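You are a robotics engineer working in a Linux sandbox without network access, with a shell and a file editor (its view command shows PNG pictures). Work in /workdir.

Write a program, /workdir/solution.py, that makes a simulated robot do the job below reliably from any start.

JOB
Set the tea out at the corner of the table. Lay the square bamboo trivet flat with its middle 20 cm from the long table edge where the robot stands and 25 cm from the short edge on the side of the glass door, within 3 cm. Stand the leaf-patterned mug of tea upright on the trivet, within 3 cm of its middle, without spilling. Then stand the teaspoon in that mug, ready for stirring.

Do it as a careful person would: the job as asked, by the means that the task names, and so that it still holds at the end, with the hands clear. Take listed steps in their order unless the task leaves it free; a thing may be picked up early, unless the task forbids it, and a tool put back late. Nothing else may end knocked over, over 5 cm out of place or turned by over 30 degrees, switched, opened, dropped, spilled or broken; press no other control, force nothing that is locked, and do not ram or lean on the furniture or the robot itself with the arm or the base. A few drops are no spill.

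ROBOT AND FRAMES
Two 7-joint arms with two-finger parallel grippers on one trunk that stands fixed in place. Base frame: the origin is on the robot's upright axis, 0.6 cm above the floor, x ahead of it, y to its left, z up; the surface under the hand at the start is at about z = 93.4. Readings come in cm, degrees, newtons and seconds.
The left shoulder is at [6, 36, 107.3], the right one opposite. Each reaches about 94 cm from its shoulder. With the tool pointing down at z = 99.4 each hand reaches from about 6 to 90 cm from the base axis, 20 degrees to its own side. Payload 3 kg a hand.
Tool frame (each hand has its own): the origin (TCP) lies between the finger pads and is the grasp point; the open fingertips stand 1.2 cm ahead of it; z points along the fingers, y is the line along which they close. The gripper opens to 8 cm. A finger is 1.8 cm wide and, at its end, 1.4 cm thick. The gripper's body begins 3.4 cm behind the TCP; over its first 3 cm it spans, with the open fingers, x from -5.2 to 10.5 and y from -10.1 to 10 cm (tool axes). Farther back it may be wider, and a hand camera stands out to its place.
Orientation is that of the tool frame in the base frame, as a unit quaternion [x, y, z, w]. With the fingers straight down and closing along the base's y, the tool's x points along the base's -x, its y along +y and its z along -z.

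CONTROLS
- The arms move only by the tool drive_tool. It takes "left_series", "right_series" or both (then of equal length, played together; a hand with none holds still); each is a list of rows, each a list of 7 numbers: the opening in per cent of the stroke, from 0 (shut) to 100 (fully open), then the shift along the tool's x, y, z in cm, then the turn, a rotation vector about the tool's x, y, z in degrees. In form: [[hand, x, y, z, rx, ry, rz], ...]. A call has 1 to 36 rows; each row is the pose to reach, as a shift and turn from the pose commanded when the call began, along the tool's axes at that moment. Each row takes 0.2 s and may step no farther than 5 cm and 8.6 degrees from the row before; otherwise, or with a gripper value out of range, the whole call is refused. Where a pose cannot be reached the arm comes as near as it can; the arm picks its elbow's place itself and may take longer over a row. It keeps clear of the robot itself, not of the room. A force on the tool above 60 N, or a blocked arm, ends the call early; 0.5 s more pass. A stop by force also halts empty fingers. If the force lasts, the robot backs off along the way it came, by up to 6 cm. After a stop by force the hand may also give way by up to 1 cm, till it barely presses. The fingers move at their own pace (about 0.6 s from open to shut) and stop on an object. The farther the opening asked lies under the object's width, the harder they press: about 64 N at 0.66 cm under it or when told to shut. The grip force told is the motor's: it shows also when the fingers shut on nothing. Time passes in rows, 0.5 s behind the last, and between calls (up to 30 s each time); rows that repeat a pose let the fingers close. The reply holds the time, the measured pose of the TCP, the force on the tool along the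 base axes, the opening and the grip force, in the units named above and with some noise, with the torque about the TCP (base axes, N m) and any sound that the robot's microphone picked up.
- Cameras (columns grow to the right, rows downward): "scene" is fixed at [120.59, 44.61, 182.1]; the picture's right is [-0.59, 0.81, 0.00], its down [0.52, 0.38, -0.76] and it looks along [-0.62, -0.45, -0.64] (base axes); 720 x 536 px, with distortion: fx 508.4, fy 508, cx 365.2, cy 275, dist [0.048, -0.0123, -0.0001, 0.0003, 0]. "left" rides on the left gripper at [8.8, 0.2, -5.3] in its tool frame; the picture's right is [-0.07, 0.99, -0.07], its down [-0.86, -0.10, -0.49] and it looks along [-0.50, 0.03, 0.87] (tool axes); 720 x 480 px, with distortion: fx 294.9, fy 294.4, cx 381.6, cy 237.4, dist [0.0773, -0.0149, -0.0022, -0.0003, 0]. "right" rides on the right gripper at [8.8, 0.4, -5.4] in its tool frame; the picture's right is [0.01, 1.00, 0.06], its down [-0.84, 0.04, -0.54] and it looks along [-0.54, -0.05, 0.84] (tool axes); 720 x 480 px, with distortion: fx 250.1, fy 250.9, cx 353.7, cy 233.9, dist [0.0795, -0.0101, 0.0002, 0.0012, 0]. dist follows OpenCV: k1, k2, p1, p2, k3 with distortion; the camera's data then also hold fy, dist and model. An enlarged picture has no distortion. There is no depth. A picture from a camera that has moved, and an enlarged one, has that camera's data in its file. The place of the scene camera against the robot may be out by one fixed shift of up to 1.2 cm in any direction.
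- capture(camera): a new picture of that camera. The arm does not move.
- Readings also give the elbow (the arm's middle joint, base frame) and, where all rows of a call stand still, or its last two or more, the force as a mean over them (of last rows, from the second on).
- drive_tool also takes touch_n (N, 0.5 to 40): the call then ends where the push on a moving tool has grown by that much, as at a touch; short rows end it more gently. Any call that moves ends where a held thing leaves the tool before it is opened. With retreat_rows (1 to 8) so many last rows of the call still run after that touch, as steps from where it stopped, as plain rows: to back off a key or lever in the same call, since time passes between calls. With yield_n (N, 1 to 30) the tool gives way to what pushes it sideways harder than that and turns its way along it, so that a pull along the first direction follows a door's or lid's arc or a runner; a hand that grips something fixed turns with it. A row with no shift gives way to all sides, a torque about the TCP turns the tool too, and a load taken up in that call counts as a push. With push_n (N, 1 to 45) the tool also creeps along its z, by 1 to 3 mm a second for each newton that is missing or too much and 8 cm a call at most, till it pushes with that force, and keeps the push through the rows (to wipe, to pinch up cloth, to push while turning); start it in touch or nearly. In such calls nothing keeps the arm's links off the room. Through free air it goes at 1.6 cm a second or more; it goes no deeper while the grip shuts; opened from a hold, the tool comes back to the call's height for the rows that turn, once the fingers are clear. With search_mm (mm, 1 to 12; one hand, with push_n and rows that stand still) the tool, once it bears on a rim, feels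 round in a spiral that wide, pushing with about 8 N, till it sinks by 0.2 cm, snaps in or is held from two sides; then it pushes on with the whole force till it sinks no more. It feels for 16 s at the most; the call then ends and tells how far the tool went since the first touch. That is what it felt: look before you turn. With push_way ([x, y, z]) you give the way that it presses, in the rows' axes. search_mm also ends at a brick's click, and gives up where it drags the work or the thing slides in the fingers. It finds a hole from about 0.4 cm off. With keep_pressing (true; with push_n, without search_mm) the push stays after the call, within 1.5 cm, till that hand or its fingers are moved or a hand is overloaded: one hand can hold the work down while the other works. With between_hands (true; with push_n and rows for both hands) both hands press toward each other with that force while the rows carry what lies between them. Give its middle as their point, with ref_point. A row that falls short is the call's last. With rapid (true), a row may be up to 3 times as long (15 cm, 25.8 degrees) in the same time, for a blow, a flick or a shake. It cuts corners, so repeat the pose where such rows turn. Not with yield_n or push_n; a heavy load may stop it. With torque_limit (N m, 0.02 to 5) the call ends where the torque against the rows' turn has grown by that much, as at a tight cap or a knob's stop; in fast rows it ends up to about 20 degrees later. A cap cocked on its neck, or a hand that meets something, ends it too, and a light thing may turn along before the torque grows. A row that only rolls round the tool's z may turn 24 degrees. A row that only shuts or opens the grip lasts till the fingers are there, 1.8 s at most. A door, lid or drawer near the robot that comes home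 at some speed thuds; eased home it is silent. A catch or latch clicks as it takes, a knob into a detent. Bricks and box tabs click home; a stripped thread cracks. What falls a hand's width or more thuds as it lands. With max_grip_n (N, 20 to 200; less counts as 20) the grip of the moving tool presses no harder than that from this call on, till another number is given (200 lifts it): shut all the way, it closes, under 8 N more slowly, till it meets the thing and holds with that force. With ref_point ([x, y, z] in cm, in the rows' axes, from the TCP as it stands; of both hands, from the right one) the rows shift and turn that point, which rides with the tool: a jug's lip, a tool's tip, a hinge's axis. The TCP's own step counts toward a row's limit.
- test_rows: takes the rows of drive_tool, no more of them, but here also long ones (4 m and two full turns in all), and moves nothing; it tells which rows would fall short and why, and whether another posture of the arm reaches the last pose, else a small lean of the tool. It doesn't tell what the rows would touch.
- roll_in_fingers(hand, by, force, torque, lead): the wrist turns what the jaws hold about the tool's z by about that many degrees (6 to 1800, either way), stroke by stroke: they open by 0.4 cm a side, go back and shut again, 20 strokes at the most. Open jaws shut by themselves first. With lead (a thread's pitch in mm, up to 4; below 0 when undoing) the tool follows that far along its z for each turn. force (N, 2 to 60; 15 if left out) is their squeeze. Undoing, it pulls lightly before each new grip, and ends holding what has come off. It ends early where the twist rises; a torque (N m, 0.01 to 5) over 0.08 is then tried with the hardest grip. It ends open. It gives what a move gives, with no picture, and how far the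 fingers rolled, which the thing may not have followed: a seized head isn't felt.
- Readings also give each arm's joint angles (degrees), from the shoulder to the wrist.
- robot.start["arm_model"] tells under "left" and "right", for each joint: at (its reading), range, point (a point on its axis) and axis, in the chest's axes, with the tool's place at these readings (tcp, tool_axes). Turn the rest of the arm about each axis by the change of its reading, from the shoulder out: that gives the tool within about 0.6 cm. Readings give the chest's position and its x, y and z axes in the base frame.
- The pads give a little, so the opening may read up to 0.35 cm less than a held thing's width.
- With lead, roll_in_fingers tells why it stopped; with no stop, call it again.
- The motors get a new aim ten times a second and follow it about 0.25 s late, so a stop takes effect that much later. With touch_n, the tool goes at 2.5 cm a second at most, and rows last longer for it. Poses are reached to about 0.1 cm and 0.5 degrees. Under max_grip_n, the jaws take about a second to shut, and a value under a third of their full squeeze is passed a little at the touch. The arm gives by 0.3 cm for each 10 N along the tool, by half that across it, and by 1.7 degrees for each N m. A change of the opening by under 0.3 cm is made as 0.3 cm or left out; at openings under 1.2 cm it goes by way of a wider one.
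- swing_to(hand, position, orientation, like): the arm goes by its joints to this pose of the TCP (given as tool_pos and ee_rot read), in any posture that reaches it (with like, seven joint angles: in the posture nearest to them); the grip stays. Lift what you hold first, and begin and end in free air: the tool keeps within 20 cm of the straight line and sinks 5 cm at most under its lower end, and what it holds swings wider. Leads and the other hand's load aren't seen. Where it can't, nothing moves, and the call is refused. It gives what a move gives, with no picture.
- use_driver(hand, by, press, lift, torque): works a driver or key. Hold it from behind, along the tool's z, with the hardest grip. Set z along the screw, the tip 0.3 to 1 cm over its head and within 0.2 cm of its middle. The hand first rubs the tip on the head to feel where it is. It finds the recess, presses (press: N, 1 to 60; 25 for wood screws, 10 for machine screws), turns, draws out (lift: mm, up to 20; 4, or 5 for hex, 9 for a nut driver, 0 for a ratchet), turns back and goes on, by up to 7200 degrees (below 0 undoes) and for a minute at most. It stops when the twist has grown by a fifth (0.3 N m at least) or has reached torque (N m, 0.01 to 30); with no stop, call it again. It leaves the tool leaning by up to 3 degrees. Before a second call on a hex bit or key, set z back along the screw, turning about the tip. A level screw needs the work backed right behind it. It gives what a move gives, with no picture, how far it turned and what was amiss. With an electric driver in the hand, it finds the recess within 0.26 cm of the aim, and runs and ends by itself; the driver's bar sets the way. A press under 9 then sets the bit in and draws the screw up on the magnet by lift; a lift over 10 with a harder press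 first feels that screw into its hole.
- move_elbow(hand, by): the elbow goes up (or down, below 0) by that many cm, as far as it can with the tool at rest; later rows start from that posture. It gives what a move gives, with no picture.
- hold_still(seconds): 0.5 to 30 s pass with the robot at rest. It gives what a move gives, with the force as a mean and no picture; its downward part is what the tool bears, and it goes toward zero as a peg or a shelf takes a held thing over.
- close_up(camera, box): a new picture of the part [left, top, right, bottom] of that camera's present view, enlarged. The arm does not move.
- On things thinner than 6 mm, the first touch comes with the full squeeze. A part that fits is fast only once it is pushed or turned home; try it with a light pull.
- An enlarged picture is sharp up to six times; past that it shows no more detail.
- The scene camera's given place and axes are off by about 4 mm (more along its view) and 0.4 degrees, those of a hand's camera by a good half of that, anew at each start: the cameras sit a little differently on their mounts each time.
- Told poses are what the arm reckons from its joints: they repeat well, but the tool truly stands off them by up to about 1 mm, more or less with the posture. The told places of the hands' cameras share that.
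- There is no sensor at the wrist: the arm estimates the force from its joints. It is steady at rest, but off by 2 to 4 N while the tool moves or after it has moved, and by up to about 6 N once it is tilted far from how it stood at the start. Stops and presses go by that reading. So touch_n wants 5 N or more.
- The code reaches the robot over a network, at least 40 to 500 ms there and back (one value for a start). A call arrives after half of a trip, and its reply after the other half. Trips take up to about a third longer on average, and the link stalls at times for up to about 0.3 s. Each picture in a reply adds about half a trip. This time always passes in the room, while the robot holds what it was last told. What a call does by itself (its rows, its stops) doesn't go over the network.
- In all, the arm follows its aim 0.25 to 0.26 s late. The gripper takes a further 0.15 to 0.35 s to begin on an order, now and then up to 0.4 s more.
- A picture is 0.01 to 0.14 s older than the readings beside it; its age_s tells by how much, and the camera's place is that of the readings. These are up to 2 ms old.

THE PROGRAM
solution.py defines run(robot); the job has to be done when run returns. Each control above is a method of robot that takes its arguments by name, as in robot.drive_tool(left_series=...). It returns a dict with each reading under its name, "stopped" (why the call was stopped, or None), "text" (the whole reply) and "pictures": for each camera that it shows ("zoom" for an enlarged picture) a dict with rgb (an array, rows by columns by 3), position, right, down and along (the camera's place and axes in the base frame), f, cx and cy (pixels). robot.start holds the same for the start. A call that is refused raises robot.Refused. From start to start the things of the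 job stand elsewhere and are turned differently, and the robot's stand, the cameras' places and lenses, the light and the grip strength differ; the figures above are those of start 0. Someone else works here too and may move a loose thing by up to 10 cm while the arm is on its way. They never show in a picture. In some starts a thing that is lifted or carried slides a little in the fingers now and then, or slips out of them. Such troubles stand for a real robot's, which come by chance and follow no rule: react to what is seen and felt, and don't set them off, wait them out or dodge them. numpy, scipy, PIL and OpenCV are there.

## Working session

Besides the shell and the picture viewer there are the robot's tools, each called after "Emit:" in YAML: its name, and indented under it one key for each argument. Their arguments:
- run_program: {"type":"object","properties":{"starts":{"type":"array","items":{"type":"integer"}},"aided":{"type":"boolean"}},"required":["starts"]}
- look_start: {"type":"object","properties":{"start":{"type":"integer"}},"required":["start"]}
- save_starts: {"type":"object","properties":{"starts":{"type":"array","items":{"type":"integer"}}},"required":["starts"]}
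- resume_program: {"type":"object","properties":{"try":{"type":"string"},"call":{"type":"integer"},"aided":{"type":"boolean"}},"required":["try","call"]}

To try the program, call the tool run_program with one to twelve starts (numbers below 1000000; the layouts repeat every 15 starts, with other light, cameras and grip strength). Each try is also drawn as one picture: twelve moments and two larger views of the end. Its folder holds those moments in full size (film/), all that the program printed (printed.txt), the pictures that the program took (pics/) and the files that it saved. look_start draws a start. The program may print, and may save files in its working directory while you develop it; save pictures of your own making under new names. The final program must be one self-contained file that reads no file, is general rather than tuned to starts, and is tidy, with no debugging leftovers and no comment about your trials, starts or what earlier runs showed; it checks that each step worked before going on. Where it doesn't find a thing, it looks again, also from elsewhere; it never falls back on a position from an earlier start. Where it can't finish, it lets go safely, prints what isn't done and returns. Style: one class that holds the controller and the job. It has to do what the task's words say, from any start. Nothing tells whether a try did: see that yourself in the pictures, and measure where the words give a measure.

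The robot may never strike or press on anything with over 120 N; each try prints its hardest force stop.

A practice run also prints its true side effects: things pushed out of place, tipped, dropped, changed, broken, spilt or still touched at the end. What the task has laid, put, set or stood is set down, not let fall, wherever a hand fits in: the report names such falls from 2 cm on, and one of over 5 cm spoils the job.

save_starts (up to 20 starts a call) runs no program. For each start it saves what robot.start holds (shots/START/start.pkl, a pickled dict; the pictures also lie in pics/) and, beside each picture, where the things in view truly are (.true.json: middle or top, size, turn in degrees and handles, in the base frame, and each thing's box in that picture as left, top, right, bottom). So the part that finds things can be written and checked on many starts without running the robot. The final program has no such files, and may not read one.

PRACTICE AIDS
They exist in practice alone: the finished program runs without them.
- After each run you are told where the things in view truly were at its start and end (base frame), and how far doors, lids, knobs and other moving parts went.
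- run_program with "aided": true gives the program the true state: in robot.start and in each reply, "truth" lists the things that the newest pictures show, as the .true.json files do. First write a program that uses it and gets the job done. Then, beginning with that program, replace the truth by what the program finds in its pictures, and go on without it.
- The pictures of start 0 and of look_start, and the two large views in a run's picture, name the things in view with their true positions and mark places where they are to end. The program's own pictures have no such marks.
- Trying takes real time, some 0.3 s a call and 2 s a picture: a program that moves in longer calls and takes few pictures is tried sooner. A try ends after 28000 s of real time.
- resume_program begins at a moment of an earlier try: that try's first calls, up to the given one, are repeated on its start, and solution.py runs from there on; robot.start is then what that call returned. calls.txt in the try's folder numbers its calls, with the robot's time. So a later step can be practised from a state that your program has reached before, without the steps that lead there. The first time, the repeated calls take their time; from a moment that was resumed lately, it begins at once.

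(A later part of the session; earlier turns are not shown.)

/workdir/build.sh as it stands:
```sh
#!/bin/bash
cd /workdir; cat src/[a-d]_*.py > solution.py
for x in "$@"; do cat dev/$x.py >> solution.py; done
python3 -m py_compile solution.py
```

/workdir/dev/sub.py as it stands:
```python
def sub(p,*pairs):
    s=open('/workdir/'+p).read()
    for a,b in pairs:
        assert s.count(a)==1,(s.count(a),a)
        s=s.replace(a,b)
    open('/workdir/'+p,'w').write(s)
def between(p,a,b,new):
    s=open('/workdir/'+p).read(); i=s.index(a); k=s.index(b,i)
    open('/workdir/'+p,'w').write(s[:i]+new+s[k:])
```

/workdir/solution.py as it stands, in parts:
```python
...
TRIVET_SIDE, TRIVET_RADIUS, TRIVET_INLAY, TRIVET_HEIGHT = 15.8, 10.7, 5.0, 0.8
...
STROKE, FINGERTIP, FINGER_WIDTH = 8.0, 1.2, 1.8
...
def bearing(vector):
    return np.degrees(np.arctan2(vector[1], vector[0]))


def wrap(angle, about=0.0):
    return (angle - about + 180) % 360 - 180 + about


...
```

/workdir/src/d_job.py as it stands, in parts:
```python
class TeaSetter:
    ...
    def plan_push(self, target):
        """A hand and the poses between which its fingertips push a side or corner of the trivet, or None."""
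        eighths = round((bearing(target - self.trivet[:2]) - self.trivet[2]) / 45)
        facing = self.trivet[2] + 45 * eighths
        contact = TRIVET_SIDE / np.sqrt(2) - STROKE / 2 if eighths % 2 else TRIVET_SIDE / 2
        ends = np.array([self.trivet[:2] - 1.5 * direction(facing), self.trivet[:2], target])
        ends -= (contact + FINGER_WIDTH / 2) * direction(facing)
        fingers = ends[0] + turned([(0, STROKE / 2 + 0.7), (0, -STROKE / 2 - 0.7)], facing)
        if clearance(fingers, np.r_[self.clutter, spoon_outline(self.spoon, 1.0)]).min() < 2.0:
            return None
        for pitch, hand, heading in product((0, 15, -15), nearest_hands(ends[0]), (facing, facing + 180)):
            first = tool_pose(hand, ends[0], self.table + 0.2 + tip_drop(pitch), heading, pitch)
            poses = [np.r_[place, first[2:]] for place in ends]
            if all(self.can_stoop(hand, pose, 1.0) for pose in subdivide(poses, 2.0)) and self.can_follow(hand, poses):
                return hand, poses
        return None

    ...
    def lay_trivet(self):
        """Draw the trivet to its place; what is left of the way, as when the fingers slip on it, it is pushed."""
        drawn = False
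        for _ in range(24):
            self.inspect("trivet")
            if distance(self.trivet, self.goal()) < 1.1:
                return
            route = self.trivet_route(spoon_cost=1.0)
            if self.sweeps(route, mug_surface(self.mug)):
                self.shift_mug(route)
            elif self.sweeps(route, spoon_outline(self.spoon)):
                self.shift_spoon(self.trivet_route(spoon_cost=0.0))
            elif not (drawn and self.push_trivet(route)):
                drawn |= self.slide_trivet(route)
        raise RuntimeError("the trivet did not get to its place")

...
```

```bash
cd /workdir; cat dev/lg.sh; cat dev/logwrap.py | head -60; grep -n "STOP" runs/028_start211/log.txt | cut -c1-900; grep -c "passed its limit" runs/*/log.txt | grep -v ":0"
```

```text
#!/bin/bash
# lg.sh run start t0 t1 [thing]
awk -v a=$3 -v b=$4 '$1>=a && $1<=b' /workdir/runs/$1_start$2/log.txt | python3 -c "
import sys,re
keep='$5'
for l in sys.stdin:
    if 'PIC' in l and keep:
        for n in('trivet','mug','teaspoon'):
            if n.replace('tea','') not in keep: l=re.sub(' '+n+r' \[[^\]]*\]','',l)
    l=re.sub(r' T \[[^\]]*\]','',l).replace('the force on the tool changed by as much as was asked','touch'); l=re.sub(r'; the commanded.*?(\[|$)',r' \1',l)
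    print(re.sub(' +',' ',l.rstrip()).replace(', ',',')[:${6:-200}])"


# ---- development logging (not part of the final file)
import pickle as _pk, time as _time, traceback as _tb
np.set_printoptions(precision=2, suppress=True, linewidth=200)
_LOG=open('log.txt','w'); _PICS=[]; _ARM=[]; _J=[None]
def _log(*a): print('%6.1f'%(_J[0].state['clock'] if _J[0] else 0),*a,file=_LOG,flush=True)
def _f(x):
    if isinstance(x,np.ndarray): return str(x.ravel()) if x.size<9 else 'arr%s'%(x.shape,)
    if isinstance(x,(list,tuple)): return '('+', '.join(_f(y) for y in x[:6])+')'
    if isinstance(x,dict): return 'pic'
    if isinstance(x,(float,np.floating)): return '%.2f'%x
    return str(x)[:30]
def _truth(r):
    T={}
    for t in r.get('truth') or []:
        if 'centre' not in t or 'yaw' not in t: continue
        c=np.array(t['centre'],float); n=t['name'].split()[-1]
        if n=='mug': c[:2]+=1.72*direction(t['yaw']+2)
        if n in('mug','trivet','teaspoon'): T[n]=np.r_[c,t['yaw'],t['tilt'],t['foot_top_z']]
    return T
class _Robot:
    def __init__(s,r): s.r=r; s.start=r.start; s.Refused=r.Refused; s.n=0
    def __getattr__(s,name):
        def call(**kw):
            r=getattr(s.r,name)(**kw); s.n+=1; j=_J[0]
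            if name in('capture','close_up'):
                T=_truth(r); cam=kw['camera']; p=dict(list(r['pictures'].values())[0]); p['rgb']=cv2.imencode('.png',p['rgb'])[1]
                if cam in HANDS: p['tool']=j.measured(cam); p['gap']=j.gap(cam)
                who=['end']+[f.name for f in _tb.extract_stack() if f.name in dir(TeaSetter) and f.name not in('run','picture','attempt')]
                _PICS.append(dict(cam=cam,p=p,T=T,who=who,table=j.table,tools={h:j.measured(h) for h in HANDS},gaps={h:j.gap(h) for h in HANDS},belief={k:np.copy(getattr(j,k)) for k in('corner','trivet','mug','spoon','clutter')}))
                _log('  #%d PIC%d'%(s.n,len(_PICS)-1),cam,who[-1],' '.join('%s %s'%(k,v.round(1).tolist()) for k,v in T.items()))
            elif name=='test_rows':
                if 'fall short' in r['text']: _log('  #%d test'%s.n,r['text'][:200])
            else:
                h=kw.get('hand') or ('left' if 'left_series' in kw else 'right')
                T=_truth(r); s.T=T; held=''
                if 0.2<r[h+'_finger_gap']<0.95 and r[h+'_grasp_force']>8 and T:
                    tp=np.array(r[h+'_tool_pos']); n=min((k for k in T if k!='trivet'),key=lambda k:abs(np.linalg.norm(T[k][:3]-tp)-4),default=None)
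                    if n: held='HELD %s %s tilt %d foot %.1f'%(n,Rotation.from_quat(r[h+'_ee_rot']).inv().apply(T[n][:3]-tp).round(1),T[n][4],T[n][5]-j.table)
                _ARM.append((s.n,h,r[h+'_tool_pos'],r[h+'_ee_rot'],r[h+'_elbow'],r[h+'_joint angles'],j.table,np.copy(j.mug)))
                if 'out of reach' in r['text']: held+=' J%s'%r[h+'_joint angles']
                _log('    #%d'%s.n,name[:5],h[0],r[h+'_tool_pos'],'F',r[h+'_force'],'T',r[h+'_wrist_torque'],'gap',r[h+'_finger_gap'],r[h+'_grasp_force'],held,[k for k in kw if 'series' not in k] or '',('STOP '+r['stopped'][:110]) if r['stopped'] else '',
                  [l for l in r['text'].split('\n') if not l.startswith(('left_','right_','chest','clock','stopped')) and 'joints allow' not in l] or '')
            return r
        return call
def _wrap(name,f,method):
    def g(*a,**k):
        r=f(*a,**k); _log(name,_f(a[1:]) if method else '','->',_f(r)); return r
    return g
for _n in('find_trivet','find_mug','find_spoon','find_handle','find_corner','find_held_spoon','find_sag','find_standing_spoon'):
    if _n in globals(): globals()[_n]=_wrap(_n,globals()[_n],False)
for _n in dir(TeaSetter):
    if _n.startswith(('plan_','still_','pick_','dip_','shift_','lay_','stand_','carry_','slide_','touch_','survey','feel','check_','bear_','lined_','at_hand')): setattr(TeaSetter,_n,_wrap(_n,getattr(TeaSetter,_n),True))
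def run(robot):
    j=_J[0]=TeaSetter(_Robot(robot))
    try:
        j.run()
    except Exception:
        _log(_tb.format_exc()); print(_tb.format_exc()[-70:])
19:  32.9     #11 drive r [43.99, -11.06, 95.72] F [-1.1, -0.9, 0.8] T [-0.01, 0.14, -0.08] gap 0.97 0.2  ['touch_n'] STOP stopped in row 12 (right hand): the force on the tool changed by as much as was asked; the commanded pose now  
20:  35.9     #12 drive r [43.99, -11.03, 95.72] F [-0.6, -0.1, 1.0] T [-0.06, 0.16, -0.11] gap 1.01 0.0  ['touch_n'] STOP stopped in row 3 (right hand): the force on the tool changed by as much as was asked; the commanded pose now l 
46:  59.9     #26 drive l [72.35, 11.82, 97.1] F [0.7, -0.9, 1.8] T [0.08, -0.06, 0.14] gap 0.0 18.8   STOP stopped in row 5 (left hand): the held thing left the tool; the commanded pose is now the measured one 
99: 123.0     #64 drive l [58.87, 10.72, 96.03] F [-1.2, 0.4, 1.4] T [-0.05, -0.16, 0.33] gap 8.0 0.0   STOP stopped in row 8 (left hand): the force on the tool passed its limit at 60 N (the readings are from after the  ['stops so far: 1, the hardest at 60 N']
runs/012_start32/log.txt:1
runs/017_start44/log.txt:1
runs/022_start51/log.txt:1
runs/022_start60/log.txt:1
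runs/028_start211/log.txt:1
```

View /workdir/runs/028_start211/film/07_121s.png

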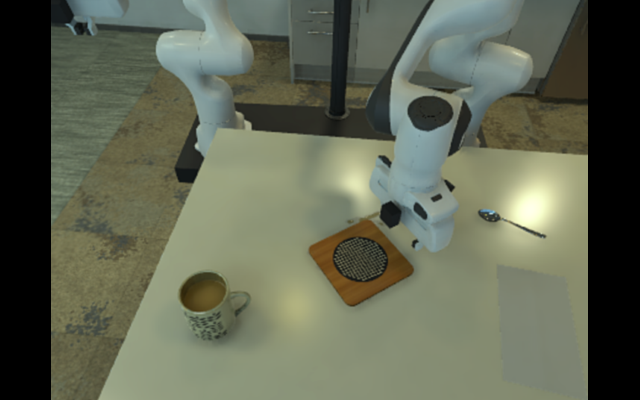

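```bash
cd /workdir/dev; python3 - <<'E'
from sub import sub
sub('../src/d_job.py',('''        eighths = round((bearing(target - self.trivet[:2]) - self.trivet[2]) / 45)
        facing = self.trivet[2] + 45 * eighths
        contact = TRIVET_SIDE / np.sqrt(2) - STROKE / 2 if eighths % 2 else TRIVET_SIDE / 2
''','''        way = bearing(target - self.trivet[:2])
        askew = wrap(4 * (way - self.trivet[2])) / 4
        facing, contact = way - askew, TRIVET_SIDE / 2
        if abs(askew) > 12:
            facing, contact = facing + 45 * np.sign(askew), TRIVET_SIDE / np.sqrt(2) - STROKE / 2
'''))
E
cd ..; ./build.sh logwrap onlytrivet; sed -i 's/        drawn = False/        drawn = True/' solution.py; cat dev/push.py
```

```text
import re,glob,sys,numpy as np
for d in sorted(glob.glob('/workdir/runs/%s_start*'%sys.argv[1])):
    out=[]; tgt=None
    for l in open(d+'/log.txt'):
        m=re.search(r'PIC.*trivet \[([^\]]*)\]',l)
        if m:
            t=np.array(eval(m[1]))
            if tgt is not None: out.append('%.0fcm err%.1f rot%d%s'%(np.linalg.norm(tgt-tr[:2]),np.linalg.norm(t[:2]-tgt),t[3]-tr[3],k))
            tgt=None; tr=t
        m=re.search(r'plan_push \(\[([^\]]*)\]\) -> (.*)',l)
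        if m:
            if m[2].startswith('None'): out.append('noplan')
            else:
                tgt=np.array(m[1].split(),float); w=tgt-tr[:2]; k=' a%d'%((np.degrees(np.arctan2(w[1],w[0]))-tr[3]-2+45)%90-45)
        if ' slide_trivet ' in l: out.append('slide')
    if out!=['slide']: print(d.split('start')[-1],'; '.join(out))Traceback (most recent call last):
  File "<stdin>", line 2, in <module>
  File "/workdir/dev/sub.py", line 2, in sub
    s=open('/workdir/'+p).read()
      ~~~~^^^^^^^^^^^^^^^
FileNotFoundError: [Errno 2] No such file or directory: '/workdir/../src/d_job.py'
```

Emit:
run_program:
  starts: [203,204,206,208,209,211]
  aided: true

```text
start 203: the program ran to its end; ended at 129 s after 63 calls; force stops 0; side effects: none; picture: runs/029_start203/film.png
truly, at the start (base frame, cm): bamboo trivet middle [25.7, 25.4, 94.6], turned 6.0 degrees; table's near right corner top [36.9, -21.5, 94.2], turned -85.0 degrees; leaf-patterned mug middle [73.7, 0.8, 99.2], turned -103.0 degrees; bamboo trivet top [25.7, 25.4, 94.9], turned 8.0 degrees; teaspoon middle [26.9, 6.8, 94.9], turned -57.0 degrees; leaf mug top [73.3, -0.8, 94.8], turned -103.0 degrees; paper napkin middle [67.8, 22.6, 94.3], its own corners [[56.5, 29.3, 94.4], [56.0, 16.8, 94.3], [79.2, 15.9, 94.2], [79.6, 28.4, 94.2]], 100% lying open
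truly, at the end (base frame, cm): bamboo trivet middle [43.3, -25.5, 94.6], turned 5.0 degrees; table's near right corner top [36.9, -21.5, 94.2], turned -85.0 degrees; leaf-patterned mug middle [73.7, 0.8, 99.2], turned -103.0 degrees; bamboo trivet top [43.3, -25.5, 94.9], turned 7.0 degrees; teaspoon middle [49.1, 39.1, 94.9], turned -119.0 degrees; leaf mug top [73.3, -0.8, 94.8], turned -103.0 degrees
truly, parts that move: near cable flap turns from 0 (shut) to 100 (open) degrees: -0 at the start, -0 to -0 on the way, -0 at the end

start 204: the program ran to its end; ended at 123 s after 60 calls; force stops 0; side effects: none; picture: runs/029_start204/film.png
truly, at the start (base frame, cm): bamboo trivet middle [39.8, 32.7, 94.5], turned 42.0 degrees; leaf-patterned mug middle [87.7, -34.9, 99.1], turned -103.0 degrees; bamboo trivet top [39.8, 32.7, 94.8], turned 44.0 degrees; teaspoon middle [38.2, 3.5, 94.8], turned -78.0 degrees; paper napkin middle [74.1, 15.1, 94.1], its own corners [[63.9, 23.4, 94.2], [61.5, 11.2, 94.1], [84.3, 6.7, 94.1], [86.7, 19.0, 94.1]], 100% lying open
truly, at the end (base frame, cm): bamboo trivet middle [42.4, -28.3, 94.5], turned 42.0 degrees; table's near right corner top [36.8, -23.7, 94.1], turned -94.0 degrees; leaf-patterned mug middle [87.7, -34.9, 99.1], turned -103.0 degrees; bamboo trivet top [42.4, -28.3, 94.8], turned 44.0 degrees; teaspoon middle [70.0, -14.8, 94.8], turned -78.0 degrees; leaf mug top [87.4, -36.6, 94.7], turned -103.0 degrees

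start 206: the program ran to its end; ended at 224 s after 103 calls; force stops 0; side effects: none; picture: runs/029_start206/film.png
truly, at the start (base frame, cm): bamboo trivet middle [33.1, 13.5, 94.1], turned -85.0 degrees; table's near right corner top [40.1, -20.2, 93.7], turned -84.0 degrees; leaf-patterned mug middle [58.5, -17.4, 98.7], turned -102.0 degrees; bamboo trivet top [33.1, 13.5, 94.4], turned -83.0 degrees; teaspoon middle [63.9, -3.5, 94.4], turned -145.0 degrees; leaf mug top [58.2, -19.0, 94.3], turned -102.0 degrees; paper napkin middle [70.3, 24.3, 93.8], its own corners [[58.9, 30.8, 93.9], [58.6, 18.4, 93.8], [81.8, 17.8, 93.7], [82.1, 30.3, 93.7]], 100% lying open
truly, at the end (base frame, cm): bamboo trivet middle [46.6, -24.7, 94.1], turned -90.0 degrees; table's near right corner top [40.1, -20.2, 93.7], turned -84.0 degrees; leaf-patterned mug middle [68.5, -17.6, 98.7], turned -101.0 degrees; bamboo trivet top [46.6, -24.7, 94.4], turned -88.0 degrees; teaspoon middle [63.9, -3.5, 94.4], turned -145.0 degrees

start 208: the program ran to its end; ended at 132 s after 50 calls; force stops 0; side effects: none; picture: runs/029_start208/film.png
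truly, at the start (base frame, cm): bamboo trivet middle [39.8, 24.3, 94.1], turned 152.0 degrees; table's near right corner top [41.8, -23.0, 93.7], turned -93.0 degrees; leaf-patterned mug middle [64.7, -26.4, 98.7], turned -93.0 degrees; bamboo trivet top [39.8, 24.3, 94.4], turned 154.0 degrees; teaspoon middle [78.2, -15.8, 94.4], turned -150.0 degrees; paper napkin middle [78.6, 16.3, 93.7], its own corners [[68.3, 24.5, 93.8], [66.1, 12.2, 93.7], [88.9, 8.1, 93.7], [91.1, 20.4, 93.7]], 100% lying open
truly, at the end (base frame, cm): bamboo trivet middle [47.1, -27.9, 94.1], turned 159.0 degrees; table's near right corner top [41.8, -23.0, 93.7], turned -93.0 degrees; leaf-patterned mug middle [64.7, -26.4, 98.7], turned -93.0 degrees; bamboo trivet top [47.1, -27.9, 94.4], turned 161.0 degrees; teaspoon middle [78.2, -15.8, 94.4], turned -150.0 degrees; leaf mug top [64.6, -28.1, 94.3], turned -93.0 degrees

start 209: the program ran to its end; ended at 193 s after 82 calls; force stops 1, the hardest at 60 N; side effects: none; picture: runs/029_start209/film.png
truly, at the start (base frame, cm): bamboo trivet middle [52.8, 39.5, 94.3], turned 115.0 degrees; table's near right corner top [36.4, -20.7, 93.9], turned -96.0 degrees; leaf-patterned mug middle [71.3, -37.7, 98.9], turned -81.0 degrees; bamboo trivet top [52.8, 39.5, 94.7], turned 117.0 degrees; teaspoon middle [60.6, -8.9, 94.6], turned -4.0 degrees; leaf mug top [71.5, -39.4, 94.5], turned -81.0 degrees; paper napkin middle [75.1, 16.7, 94.0], its own corners [[65.2, 25.4, 94.1], [62.4, 13.3, 94.0], [85.0, 8.0, 94.0], [87.8, 20.2, 94.0]], 100% lying open
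truly, at the end (base frame, cm): bamboo trivet middle [42.4, -26.2, 94.3], turned 115.0 degrees; table's near right corner top [36.4, -20.7, 93.9], turned -96.0 degrees; leaf-patterned mug middle [71.3, -37.7, 98.9], turned -81.0 degrees; bamboo trivet top [42.4, -26.2, 94.7], turned 117.0 degrees; teaspoon middle [60.6, -8.9, 94.6], turned -4.0 degrees; leaf mug top [71.5, -39.4, 94.5], turned -81.0 degrees
truly, parts that move: near cable flap turns from 0 (shut) to 100 (open) degrees: -0 at the start, -0 to -0 on the way, -0 at the end

start 211: the program ran to its end; ended at 184 s after 86 calls; force stops 1, the hardest at 60 N; side effects: none; picture: runs/029_start211/film.png
truly, at the start (base frame, cm): bamboo trivet middle [54.9, 15.9, 94.9], turned 36.0 degrees; table's near right corner top [36.4, -2.1, 94.5], turned -93.0 degrees; leaf-patterned mug middle [76.3, -18.0, 99.5], turned -80.0 degrees; bamboo trivet top [54.9, 15.9, 95.2], turned 38.0 degrees; teaspoon middle [76.2, 4.3, 95.2], turned -147.0 degrees; leaf mug top [76.6, -19.6, 95.1], turned -80.0 degrees; paper napkin middle [72.7, 37.6, 94.5], its own corners [[62.3, 45.7, 94.6], [60.3, 33.4, 94.5], [83.1, 29.5, 94.5], [85.2, 41.9, 94.5]], 100% lying open
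truly, at the end (base frame, cm): bamboo trivet middle [42.2, -7.1, 94.9], turned 37.0 degrees; table's near right corner top [36.4, -2.1, 94.5], turned -93.0 degrees; leaf-patterned mug middle [76.3, -18.0, 99.5], turned -80.0 degrees; bamboo trivet top [42.2, -7.1, 95.2], turned 39.0 degrees; teaspoon middle [49.4, 39.5, 95.2], turned -124.0 degrees
```

```bash
cd /workdir; for s in 209 211; do n=$(grep -n "passed its limit" runs/029_start$s/log.txt | cut -d: -f1); sed -n "$((n-7)),$((n+6))p" runs/029_start$s/log.txt | cut -c1-330; echo; done; python3 dev/push.py 029; python3 dev/push.py 028
```

```text
 179.0     #73 drive r [43.93, -25.36, 96.03] F [0.0, 1.1, 0.3] T [-0.22, 0.0, -0.03] gap 8.0 0.0  ['touch_n'] STOP stopped in row 9 (right hand): the force on the tool changed by as much as was asked; the commanded pose now l 
 181.4     #74 drive r [43.93, -25.38, 96.03] F [0.1, 1.5, 0.6] T [-0.24, -0.04, 0.01] gap 8.0 0.0  ['touch_n'] STOP stopped in row 3 (right hand): the force on the tool changed by as much as was asked; the commanded pose now l 
 182.7 feel (right, [ 43.88 -25.37  95.44 195.67   6.     0.  ]) -> True
 182.7   #75 PIC12 right at_hand trivet [44.0, -25.4, 94.3, 115.0, 0.0, 93.9, 94.7] mug [71.6, -39.4, 98.9, -81.0, 0.0, 93.9, 103.9] teaspoon [60.6, -8.9, 94.6, -4.0, 0.0, 93.9, 95.3]
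 182.7 find_trivet  -> (0.70, [ 43.88 -25.37  25.  ])
 182.7 at_hand (right, <function _wrap.<locals>.g at , [ 43.88 -25.37  25.  ], 93.95) -> True
 182.7     #76 drive r [43.94, -25.37, 96.0] F [-5.7, -0.7, 14.8] T [-0.09, -0.03, 0.02] gap 8.0 0.0  ['push_n', 'push_way']  
 184.3     #77 drive r [42.33, -26.1, 96.02] F [0.3, 0.4, 0.1] T [0.02, 0.08, -0.01] gap 8.0 0.1  ['push_n', 'push_way'] STOP stopped in row 4 (right hand): the force on the tool passed its limit at 60 N (the readings are from after the ['stops so far: 1, the hardest at 60 N']
 186.1     #78 drive r [42.38, -26.15, 100.03] F [0.3, 1.4, -1.3] T [-0.16, -0.05, -0.04] gap 8.0 0.0    ['stops so far: 1, the hardest at 60 N']
 187.7 slide_trivet ([ 43.88 -25.37  43.27 -25.67  42.67 -25.97  42.06 -26.26]) -> True
 187.7     #79 drive r [48.49, -24.33, 118.75] F [-1.9, 1.8, -1.7] T [-0.22, -0.02, 0.04] gap 8.0 0.0    ['stops so far: 1, the hardest at 60 N']
 190.0   #80 PIC13 right close_views trivet [42.4, -26.2, 94.3, 115.0, 0.0, 93.9, 94.7] mug [71.6, -39.4, 98.9, -81.0, 0.0, 93.9, 103.9] teaspoon [60.6, -8.9, 94.6, -4.0, 0.0, 93.9, 95.3]
 190.0 find_trivet  -> (0.94, [ 42.28 -26.09  25.  ])
 190.0 lay_trivet () -> None

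  76.9     #32 drive l [60.78, 13.51, 119.3] F [-0.5, 1.3, 1.7] T [-0.06, 0.27, 0.17] gap 8.0 0.0    
  79.8   #33 PIC8 left close_views trivet [54.9, 15.9, 94.9, 36.0, 0.0, 94.5, 95.3] mug [76.7, -19.7, 99.5, -80.0, 0.0, 94.5, 104.5] teaspoon [49.4, 39.5, 95.2, -124.0, 0.0, 94.5, 95.9]
  79.8 find_trivet  -> (0.94, [54.7 15.9 35. ])
  79.8 plan_push ([61.52  6.98]) -> (left, ([ 48.79  24.34  95.9  125.     0.     0.  ], [ 49.65  23.11  95.9  125.     0.     0.  ], [ 56.47  14.18  95.9  125.     0.     0.  ]))
  79.8     #35 drive l [48.78, 24.33, 98.39] F [1.3, -0.1, 1.4] T [0.17, 0.29, 0.09] gap 8.0 0.1    
  82.9     #36 drive l [48.83, 24.29, 95.86] F [0.5, -1.3, 1.7] T [0.31, -0.01, 0.15] gap 8.0 0.0  ['touch_n']  
  85.3 feel (left, [ 48.79  24.34  95.9  125.     0.     0.  ]) -> False
  85.3     #37 drive l [51.48, 20.75, 95.9] F [0.3, 0.2, 0.9] T [-0.08, 0.08, 0.15] gap 8.0 0.1   STOP stopped in row 7 (left hand): the force on the tool passed its limit at 60 N (the readings are from after the  ['stops so far: 1, the hardest at 60 N']
  87.2     #38 drive l [51.01, 21.36, 95.88] F [0.9, -0.6, 0.9] T [0.24, 0.0, 0.06] gap 8.0 0.0    ['stops so far: 1, the hardest at 60 N']
  88.4     #39 drive l [51.03, 21.39, 99.93] F [0.8, 0.1, -0.9] T [0.14, -0.02, 0.2] gap 8.0 0.0    ['stops so far: 1, the hardest at 60 N']
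  90.0     #40 drive l [58.56, 12.51, 120.07] F [0.1, 1.7, 0.1] T [0.06, 0.18, -0.03] gap 8.0 0.0    ['stops so far: 1, the hardest at 60 N']
  92.5   #41 PIC9 left close_views trivet [56.5, 13.5, 94.9, 35.0, 0.0, 94.5, 95.3] mug [76.7, -19.7, 99.5, -80.0, 0.0, 94.5, 104.5] teaspoon [49.4, 39.5, 95.2, -124.0, 0.0, 94.5, 95.9]
  92.5 find_trivet  -> (0.94, [56.53 13.54 35.  ])
  92.5 plan_push ([65.43  1.3 ]) -> (left, ([ 50.62  21.98  95.9  125.     0.     0.  ], [ 51.48  20.75  95.9  125.     0.     0.  ], [ 60.38   8.5   95.9  125.     0.     0.  ]))

203 noplan; slide
204 noplan; slide
206 15cm err5.1 rot-9 a15; 3cm err0.2 rot-1 a-8; 6cm err0.2 rot2 a21; 11cm err0.2 rot3 a5; noplan; slide; 2cm err0.1 rot1 a40
208 16cm err0.1 rot1 a29; 19cm err0.2 rot3 a26; 12cm err0.2 rot4 a27; 7cm err0.1 rot-1 a-36
209 19cm err0.2 rot2 a35; 8cm err0.1 rot0 a37; 18cm err0.1 rot-3 a-36; 6cm err0.1 rot0 a-38; 8cm err1.5 rot1 a-16; 11cm err2.1 rot0 a-16; noplan; slide
211 11cm err8.2 rot-1 a-1; 15cm err0.1 rot0 a0; 7cm err1.2 rot0 a13; 6cm err0.3 rot0 a6; 7cm err0.6 rot0 a-3; 9cm err0.2 rot2 a24
203 noplan; slide
204 noplan; slide
206 15cm err3.0 rot0 a15; 9cm err2.2 rot0 a16; 16cm err3.4 rot0 a16; noplan; slide; 1cm err0.1 rot-1 a-8
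208 17cm err0.1 rot2 a29; 19cm err0.1 rot5 a25; 10cm err0.3 rot5 a24; 7cm err0.1 rot0 a-40
209 19cm err0.1 rot3 a35; 7cm err0.0 rot1 a39; 18cm err0.2 rot-1 a-38; 6cm err0.1 rot1 a42; 5cm err0.2 rot0 a-36; noplan; slide
211 11cm err0.7 rot-1 a0; 6cm err1.6 rot0 a3; 3cm err0.3 rot0 a-4; 15cm err0.1 rot0 a0; 5cm err0.7 rot0 a-12; 8cm err0.2 rot3 a23
```

```bash
cd /workdir; for r in 012_start32 017_start44 022_start51 022_start60; do n=$(grep -n "passed its limit" runs/$r/log.txt | cut -d: -f1); sed -n "$((n-3)),$((n+3))p" runs/$r/log.txt | cut -c1-260; echo; done
```

```text
  49.3 still_there (trivet, left) -> True
  49.3     #24 drive l [41.13, 43.48, 95.25] F [-5.1, 0.0, 12.8] T [0.01, -0.09, 0.16] gap 8.01 0.1  ['push_n', 'push_way']  
  50.8     #25 drive l [37.84, 36.93, 95.25] F [1.6, 5.8, 11.0] T [0.05, 0.03, 0.19] gap 7.95 0.1  ['push_n', 'push_way']  
  52.8     #26 drive l [37.79, 36.92, 95.26] F [-0.6, -0.4, 0.9] T [0.01, -0.1, 0.12] gap 8.01 0.1   STOP stopped in row 2 (left hand): the force on the tool passed its limit at 60 N (the readings are from after the  ['stops so far: 1, the hardest at 60 N']
  53.7 slide_trivet (arr(53, 2)) -> None
  53.7     #27 drive l [43.59, 37.01, 118.16] F [-0.1, 1.1, -0.7] T [-0.22, 0.02, 0.1] gap 8.01 0.1    ['stops so far: 1, the hardest at 60 N']
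  56.3   #28 PIC7 left close_views trivet [37.7, 37.0, 93.6, -3.0, 0.0, 93.2, 94.0] mug [87.4, -17.8, 98.2, -81.0, 0.0, 93.2, 103.2] teaspoon [60.2, 1.9, 93.9, -125.0, 0.0, 93.2, 94.6]

  50.7   #22 PIC6 left rests_on_trivet trivet [52.8, 39.5, 94.3, 115.0, 0.0, 93.9, 94.7] mug [71.6, -39.4, 98.9, -81.0, 0.0, 93.9, 103.9] teaspoon [60.6, -8.9, 94.6, -4.0, 0.0, 93.9, 95.3]
  50.7 find_trivet  -> (0.69, [52.6 39.  25. ])
  50.7 rests_on_trivet (left, [ 52.9   39.    95.93 183.66   0.     0.  ]) -> True
  50.7     #23 drive l [52.98, 38.99, 96.0] F [-1.2, -1.7, -0.7] T [0.14, -0.17, 0.1] gap 7.99 0.0  ['push_n', 'push_way'] STOP stopped in row 3 (left hand): the force on the tool passed its limit at 60 N (the readings are from after the  ['stops so far: 1, th
  52.4     #24 drive l [40.76, 6.79, 95.99] F [-1.1, 5.1, 14.6] T [-0.11, -0.07, 0.18] gap 7.99 0.1  ['push_n', 'push_way']  ['stops so far: 1, the hardest at 60 N']
  57.9     #25 drive l [41.5, -26.77, 96.01] F [-2.8, 5.3, 10.3] T [-0.15, -0.08, 0.02] gap 7.99 0.0  ['push_n', 'push_way']  ['stops so far: 1, the hardest at 60 N']
  63.5     #26 drive l [41.39, -26.76, 99.31] F [-0.7, -0.1, -2.6] T [0.03, -0.1, -0.02] gap 7.99 0.0    ['stops so far: 1, the hardest at 60 N']

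  51.1 find_trivet  -> (0.64, [48.4 45.6  0. ])
  51.1 at_hand (left, <function _wrap.<locals>.g at , [48.4 45.6  0. ], 94.51) -> True
  51.1     #22 drive l [48.48, 45.6, 96.47] F [-3.6, -1.6, 12.3] T [0.03, 0.42, -0.29] gap 8.02 0.1  ['push_n', 'push_way']  
  52.8     #23 drive l [37.77, 23.48, 96.5] F [-0.9, -0.2, -0.6] T [0.13, 0.31, -0.09] gap 8.02 0.0  ['push_n', 'push_way'] STOP stopped in row 18 (left hand): the force on the tool passed its limit at 60 N (the readings are from after the ['stops so far: 1, t
  57.5     #24 drive l [37.73, 23.52, 100.53] F [1.9, -0.8, -0.9] T [0.08, 0.26, -0.15] gap 8.02 0.0    ['stops so far: 1, the hardest at 60 N']
  59.1 slide_trivet (arr(51, 2)) -> None
  59.1     #25 drive l [43.8, 21.09, 119.23] F [2.4, 1.7, 1.0] T [-0.15, 0.35, 0.03] gap 8.02 0.1    ['stops so far: 1, the hardest at 60 N']

  72.0 find_trivet  -> (0.65, [43.  35.7 20. ])
  72.0 at_hand (left, <function _wrap.<locals>.g at , [42.7 36.  20. ], 93.44) -> True
  72.0     #36 drive l [42.72, 35.68, 95.43] F [-2.5, -1.6, 14.8] T [-0.07, 0.18, -0.01] gap 8.0 0.1  ['push_n', 'push_way']  
  73.8     #37 drive l [42.74, 35.64, 95.43] F [1.3, -3.0, -0.5] T [0.01, 0.03, -0.05] gap 8.0 0.0  ['push_n', 'push_way'] STOP stopped in row 2 (left hand): the force on the tool passed its limit at 60 N (the readings are from after the  ['stops so far: 1, th
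  75.0     #38 drive l [42.66, 35.63, 99.44] F [1.4, -4.3, -1.1] T [0.44, 0.02, -0.11] gap 8.0 0.1    ['stops so far: 1, the hardest at 60 N']
  76.8 slide_trivet (arr(67, 2)) -> None
  76.8     #39 drive l [49.14, 35.97, 118.3] F [-1.7, -3.0, -0.9] T [0.08, -0.24, -0.22] gap 8.0 0.0    ['stops so far: 1, the hardest at 60 N']
```

```bash
cd /workdir/dev; python3 - <<'E'
from sub import sub
sub('src/d_job.py',('''        eighths = round((bearing(target - self.trivet[:2]) - self.trivet[2]) / 45)
        facing = self.trivet[2] + 45 * eighths
        contact = TRIVET_SIDE / np.sqrt(2) - STROKE / 2 if eighths % 2 else TRIVET_SIDE / 2
''','''        way = bearing(target - self.trivet[:2])
        askew = wrap(4 * (way - self.trivet[2])) / 4
        facing, contact = way - askew, TRIVET_SIDE / 2
        if abs(askew) > 12:
            facing, contact = facing + 45 * np.sign(askew), TRIVET_SIDE / np.sqrt(2) - STROKE / 2
'''))
E
cd ..; ./build.sh logwrap onlytrivet; sed -i 's/        drawn = False/        drawn = True/' solution.py; grep -n "askew" solution.py
```

```text
998:        askew = wrap(4 * (way - self.trivet[2])) / 4
999:        facing, contact = way - askew, TRIVET_SIDE / 2
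1000:        if abs(askew) > 12:
1001:            facing, contact = facing + 45 * np.sign(askew), TRIVET_SIDE / np.sqrt(2) - STROKE / 2
```

Emit:
run_program:
  starts: [206,208,209,211]
  aided: true

```text
start 206: the program ran to its end; ended at 224 s after 107 calls; force stops 0; side effects: none; picture: runs/030_start206/film.png
truly, at the start (base frame, cm): bamboo trivet middle [33.1, 13.5, 94.1], turned -85.0 degrees; table's near right corner top [40.1, -20.2, 93.7], turned -84.0 degrees; leaf-patterned mug middle [58.5, -17.4, 98.7], turned -102.0 degrees; bamboo trivet top [33.1, 13.5, 94.4], turned -83.0 degrees; teaspoon middle [63.9, -3.5, 94.4], turned -145.0 degrees; leaf mug top [58.2, -19.0, 94.3], turned -102.0 degrees; paper napkin middle [70.3, 24.3, 93.8], its own corners [[58.9, 30.8, 93.9], [58.6, 18.4, 93.8], [81.8, 17.8, 93.7], [82.1, 30.3, 93.7]], 100% lying open
truly, at the end (base frame, cm): bamboo trivet middle [46.5, -24.7, 94.1], turned -75.0 degrees; table's near right corner top [40.1, -20.2, 93.7], turned -84.0 degrees; leaf-patterned mug middle [68.6, -17.6, 98.7], turned -103.0 degrees; bamboo trivet top [46.5, -24.7, 94.4], turned -73.0 degrees; teaspoon middle [63.9, -3.5, 94.4], turned -145.0 degrees; leaf mug top [68.2, -19.2, 94.3], turned -103.0 degrees

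start 208: the program ran to its end; ended at 137 s after 52 calls; force stops 0; side effects: none; picture: runs/030_start208/film.png
truly, at the start (base frame, cm): bamboo trivet middle [39.8, 24.3, 94.1], turned 152.0 degrees; table's near right corner top [41.8, -23.0, 93.7], turned -93.0 degrees; leaf-patterned mug middle [64.7, -26.4, 98.7], turned -93.0 degrees; bamboo trivet top [39.8, 24.3, 94.4], turned 154.0 degrees; teaspoon middle [78.2, -15.8, 94.4], turned -150.0 degrees; paper napkin middle [78.6, 16.3, 93.7], its own corners [[68.3, 24.5, 93.8], [66.1, 12.2, 93.7], [88.9, 8.1, 93.7], [91.1, 20.4, 93.7]], 100% lying open
truly, at the end (base frame, cm): bamboo trivet middle [47.2, -27.8, 94.1], turned 166.0 degrees; table's near right corner top [41.8, -23.0, 93.7], turned -93.0 degrees; leaf-patterned mug middle [64.7, -26.4, 98.7], turned -93.0 degrees; bamboo trivet top [47.2, -27.8, 94.4], turned 168.0 degrees; teaspoon middle [78.2, -15.8, 94.4], turned -150.0 degrees; leaf mug top [64.6, -28.1, 94.3], turned -93.0 degrees

start 209: the program ran to its end; ended at 169 s after 73 calls; force stops 0; side effects: none; picture: runs/030_start209/film.png
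truly, at the start (base frame, cm): bamboo trivet middle [52.8, 39.5, 94.3], turned 115.0 degrees; table's near right corner top [36.4, -20.7, 93.9], turned -96.0 degrees; leaf-patterned mug middle [71.3, -37.7, 98.9], turned -81.0 degrees; bamboo trivet top [52.8, 39.5, 94.7], turned 117.0 degrees; teaspoon middle [60.6, -8.9, 94.6], turned -4.0 degrees; leaf mug top [71.5, -39.4, 94.5], turned -81.0 degrees; paper napkin middle [75.1, 16.7, 94.0], its own corners [[65.2, 25.4, 94.1], [62.4, 13.3, 94.0], [85.0, 8.0, 94.0], [87.8, 20.2, 94.0]], 100% lying open
truly, at the end (base frame, cm): bamboo trivet middle [42.0, -26.1, 94.3], turned 115.0 degrees; table's near right corner top [36.4, -20.7, 93.9], turned -96.0 degrees; leaf-patterned mug middle [71.3, -37.7, 98.9], turned -81.0 degrees; bamboo trivet top [42.0, -26.1, 94.7], turned 117.0 degrees; teaspoon middle [60.6, -8.9, 94.6], turned -4.0 degrees
truly, parts that move: near cable flap turns from 0 (shut) to 100 (open) degrees: -0 at the start, -0 to -0 on the way, -0 at the end

start 211: the program ran to its end; ended at 201 s after 103 calls; force stops 0; side effects: none; picture: runs/030_start211/film.png
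truly, at the start (base frame, cm): bamboo trivet middle [54.9, 15.9, 94.9], turned 36.0 degrees; table's near right corner top [36.4, -2.1, 94.5], turned -93.0 degrees; leaf-patterned mug middle [76.3, -18.0, 99.5], turned -80.0 degrees; bamboo trivet top [54.9, 15.9, 95.2], turned 38.0 degrees; teaspoon middle [76.2, 4.3, 95.2], turned -147.0 degrees; leaf mug top [76.6, -19.6, 95.1], turned -80.0 degrees; paper napkin middle [72.7, 37.6, 94.5], its own corners [[62.3, 45.7, 94.6], [60.3, 33.4, 94.5], [83.1, 29.5, 94.5], [85.2, 41.9, 94.5]], 100% lying open
truly, at the end (base frame, cm): bamboo trivet middle [42.3, -7.1, 94.9], turned 38.0 degrees; table's near right corner top [36.4, -2.1, 94.5], turned -93.0 degrees; leaf-patterned mug middle [76.3, -18.0, 99.5], turned -80.0 degrees; bamboo trivet top [42.3, -7.1, 95.2], turned 40.0 degrees; teaspoon middle [49.5, 39.3, 95.2], turned -135.0 degrees
```

```bash
cd /workdir; python3 dev/push.py 030
```

```text
206 15cm err23.8 rot2 a15; slide; noplan; slide; 14cm err1.2 rot1 a-6; 8cm err0.7 rot0 a-8; 5cm err0.2 rot0 a2; 3cm err0.1 rot0 a-42
208 14cm err0.1 rot2 a30; 19cm err0.4 rot7 a25; 14cm err0.2 rot5 a20; 7cm err0.1 rot0 a-42
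209 19cm err0.0 rot2 a35; 10cm err0.1 rot-2 a42; 17cm err0.1 rot-1 a-35; 9cm err0.2 rot-1 a-33; 14cm err1.0 rot2 a-4; noplan; slide
211 16cm err0.2 rot-1 a-1; 3cm err0.1 rot0 a-27; 11cm err0.3 rot0 a1; 6cm err0.3 rot0 a-1; 4cm err0.1 rot1 a41; 5cm err0.2 rot2 a20
```

```bash
cd /workdir; n=$(grep -n "plan_push" runs/030_start206/log.txt | head -1 | cut -d: -f1); sed -n "$((n-3)),$((n+22))p" runs/030_start206/log.txt | cut -c1-230
```

```text
  82.0   #37 PIC10 left close_views trivet [33.1, 13.5, 94.1, -85.0, 0.0, 93.7, 94.5] mug [68.3, -19.3, 98.7, -103.0, 0.0, 93.7, 103.7] teaspoon [63.9, -3.5, 94.4, -145.0, 0.0, 93.7, 95.1]
  82.0 find_trivet  -> (0.93, [33.1 13.5  5. ])
  82.0     #38 drive l [35.94, 48.04, 128.02] F [0.7, -0.7, 0.7] T [0.06, 0.13, 0.02] gap 8.02 0.1    
  85.4 plan_push ([38.96 -0.46]) -> (right, ([ 25.77  19.65  95.21 320.     0.     0.  ], [ 26.92  18.69  95.21 320.     0.     0.  ], [ 32.78   4.73  95.21 320.     0.     0.  ]))
  85.4     #40 drive r [29.83, -7.83, 119.51] F [0.4, -0.7, 0.6] T [0.27, -0.24, -0.03] gap 7.98 0.0    
  89.2     #41 drive r [25.73, 19.66, 97.65] F [0.7, -1.3, 1.7] T [0.26, -0.24, 0.0] gap 7.98 0.1    
  92.7     #42 drive r [25.74, 19.66, 95.84] F [-0.6, -1.2, 0.4] T [0.36, -0.53, 0.0] gap 7.98 0.0  ['touch_n'] STOP stopped in row 9 (right hand): the force on the tool changed by as much as was asked; the commanded pose now l 
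  95.0     #43 drive r [25.76, 19.68, 95.82] F [0.6, 0.7, 1.2] T [0.22, -0.39, -0.05] gap 7.98 0.1  ['touch_n'] STOP stopped in row 4 (right hand): the force on the tool changed by as much as was asked; the commanded pose now l 
  96.4 feel (right, [ 25.77  19.65  95.21 320.     0.     0.  ]) -> True
  96.4     #44 drive r [25.8, 19.64, 99.79] F [-0.7, -0.2, -1.2] T [0.25, -0.33, -0.11] gap 7.98 0.0    
  98.0 plan_slide (arr(46, 2)) -> (right, arr(46, 6))
  98.0     #46 drive r [33.15, 13.52, 109.86] F [-0.2, -0.5, 0.9] T [0.36, -0.04, 0.07] gap 7.98 0.1    
 103.1   #47 PIC11 right still_there trivet [34.2, 22.9, 94.1, -83.0, 0.0, 93.7, 94.5] mug [68.3, -19.3, 98.7, -103.0, 0.0, 93.7, 103.7] teaspoon [63.9, -3.5, 94.4, -145.0, 0.0, 93.7, 95.1]
 103.1 find_trivet  -> (0.91, [34.  22.8  5. ])
 103.1 still_there (trivet, right) -> False
 103.1 slide_trivet (arr(46, 2)) -> False
 103.1     #48 drive r [36.17, -47.99, 127.97] F [-0.2, -0.1, -0.2] T [0.27, -0.14, -0.08] gap 7.98 0.2    
 107.8     #49 drive l [39.88, 20.01, 118.54] F [1.9, -0.3, 1.9] T [-0.12, 0.3, 0.21] gap 8.02 0.0    
 110.2   #50 PIC12 left close_views trivet [34.2, 22.9, 94.1, -83.0, 0.0, 93.7, 94.5] mug [68.3, -19.3, 98.7, -103.0, 0.0, 93.7, 103.7] teaspoon [63.9, -3.5, 94.4, -145.0, 0.0, 93.7, 95.1]
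 110.2 find_trivet  -> (0.93, [34.3 22.8  5. ])
 110.2 plan_push ([38.46 13.08]) -> None
 110.2     #51 drive l [35.92, 48.05, 128.05] F [0.7, -0.6, 1.2] T [0.05, 0.02, 0.06] gap 8.02 0.0    
 113.7 plan_slide (arr(56, 2)) -> (right, arr(56, 6))
 113.7     #53 drive r [34.36, 22.8, 109.72] F [0.5, -0.2, 0.4] T [0.22, -0.03, 0.13] gap 7.98 0.0    
 118.5   #54 PIC13 right still_there trivet [34.2, 22.9, 94.1, -83.0, 0.0, 93.7, 94.5] mug [68.3, -19.3, 98.7, -103.0, 0.0, 93.7, 103.7] teaspoon [63.9, -3.5, 94.4, -145.0, 0.0, 93.7, 95.1]
 118.5 find_trivet  -> (0.94, [34.  22.8  5. ])
```

```bash
cd /workdir; ./build.sh; awk 'length>120' solution.py; grep -n "drawn = \|print(\|open(\|truth\|pickle" solution.py; python3 -m pyflakes solution.py 2>&1 | head; wc -l solution.py; cp solution.py dev/final_031.py
```

```text
1031:        drawn = False
1341:                print(f"Not done: {', '.join(list(steps)[number:])} ({trouble}).")
python3.13: No module named pyflakes
1354 solution.py
```

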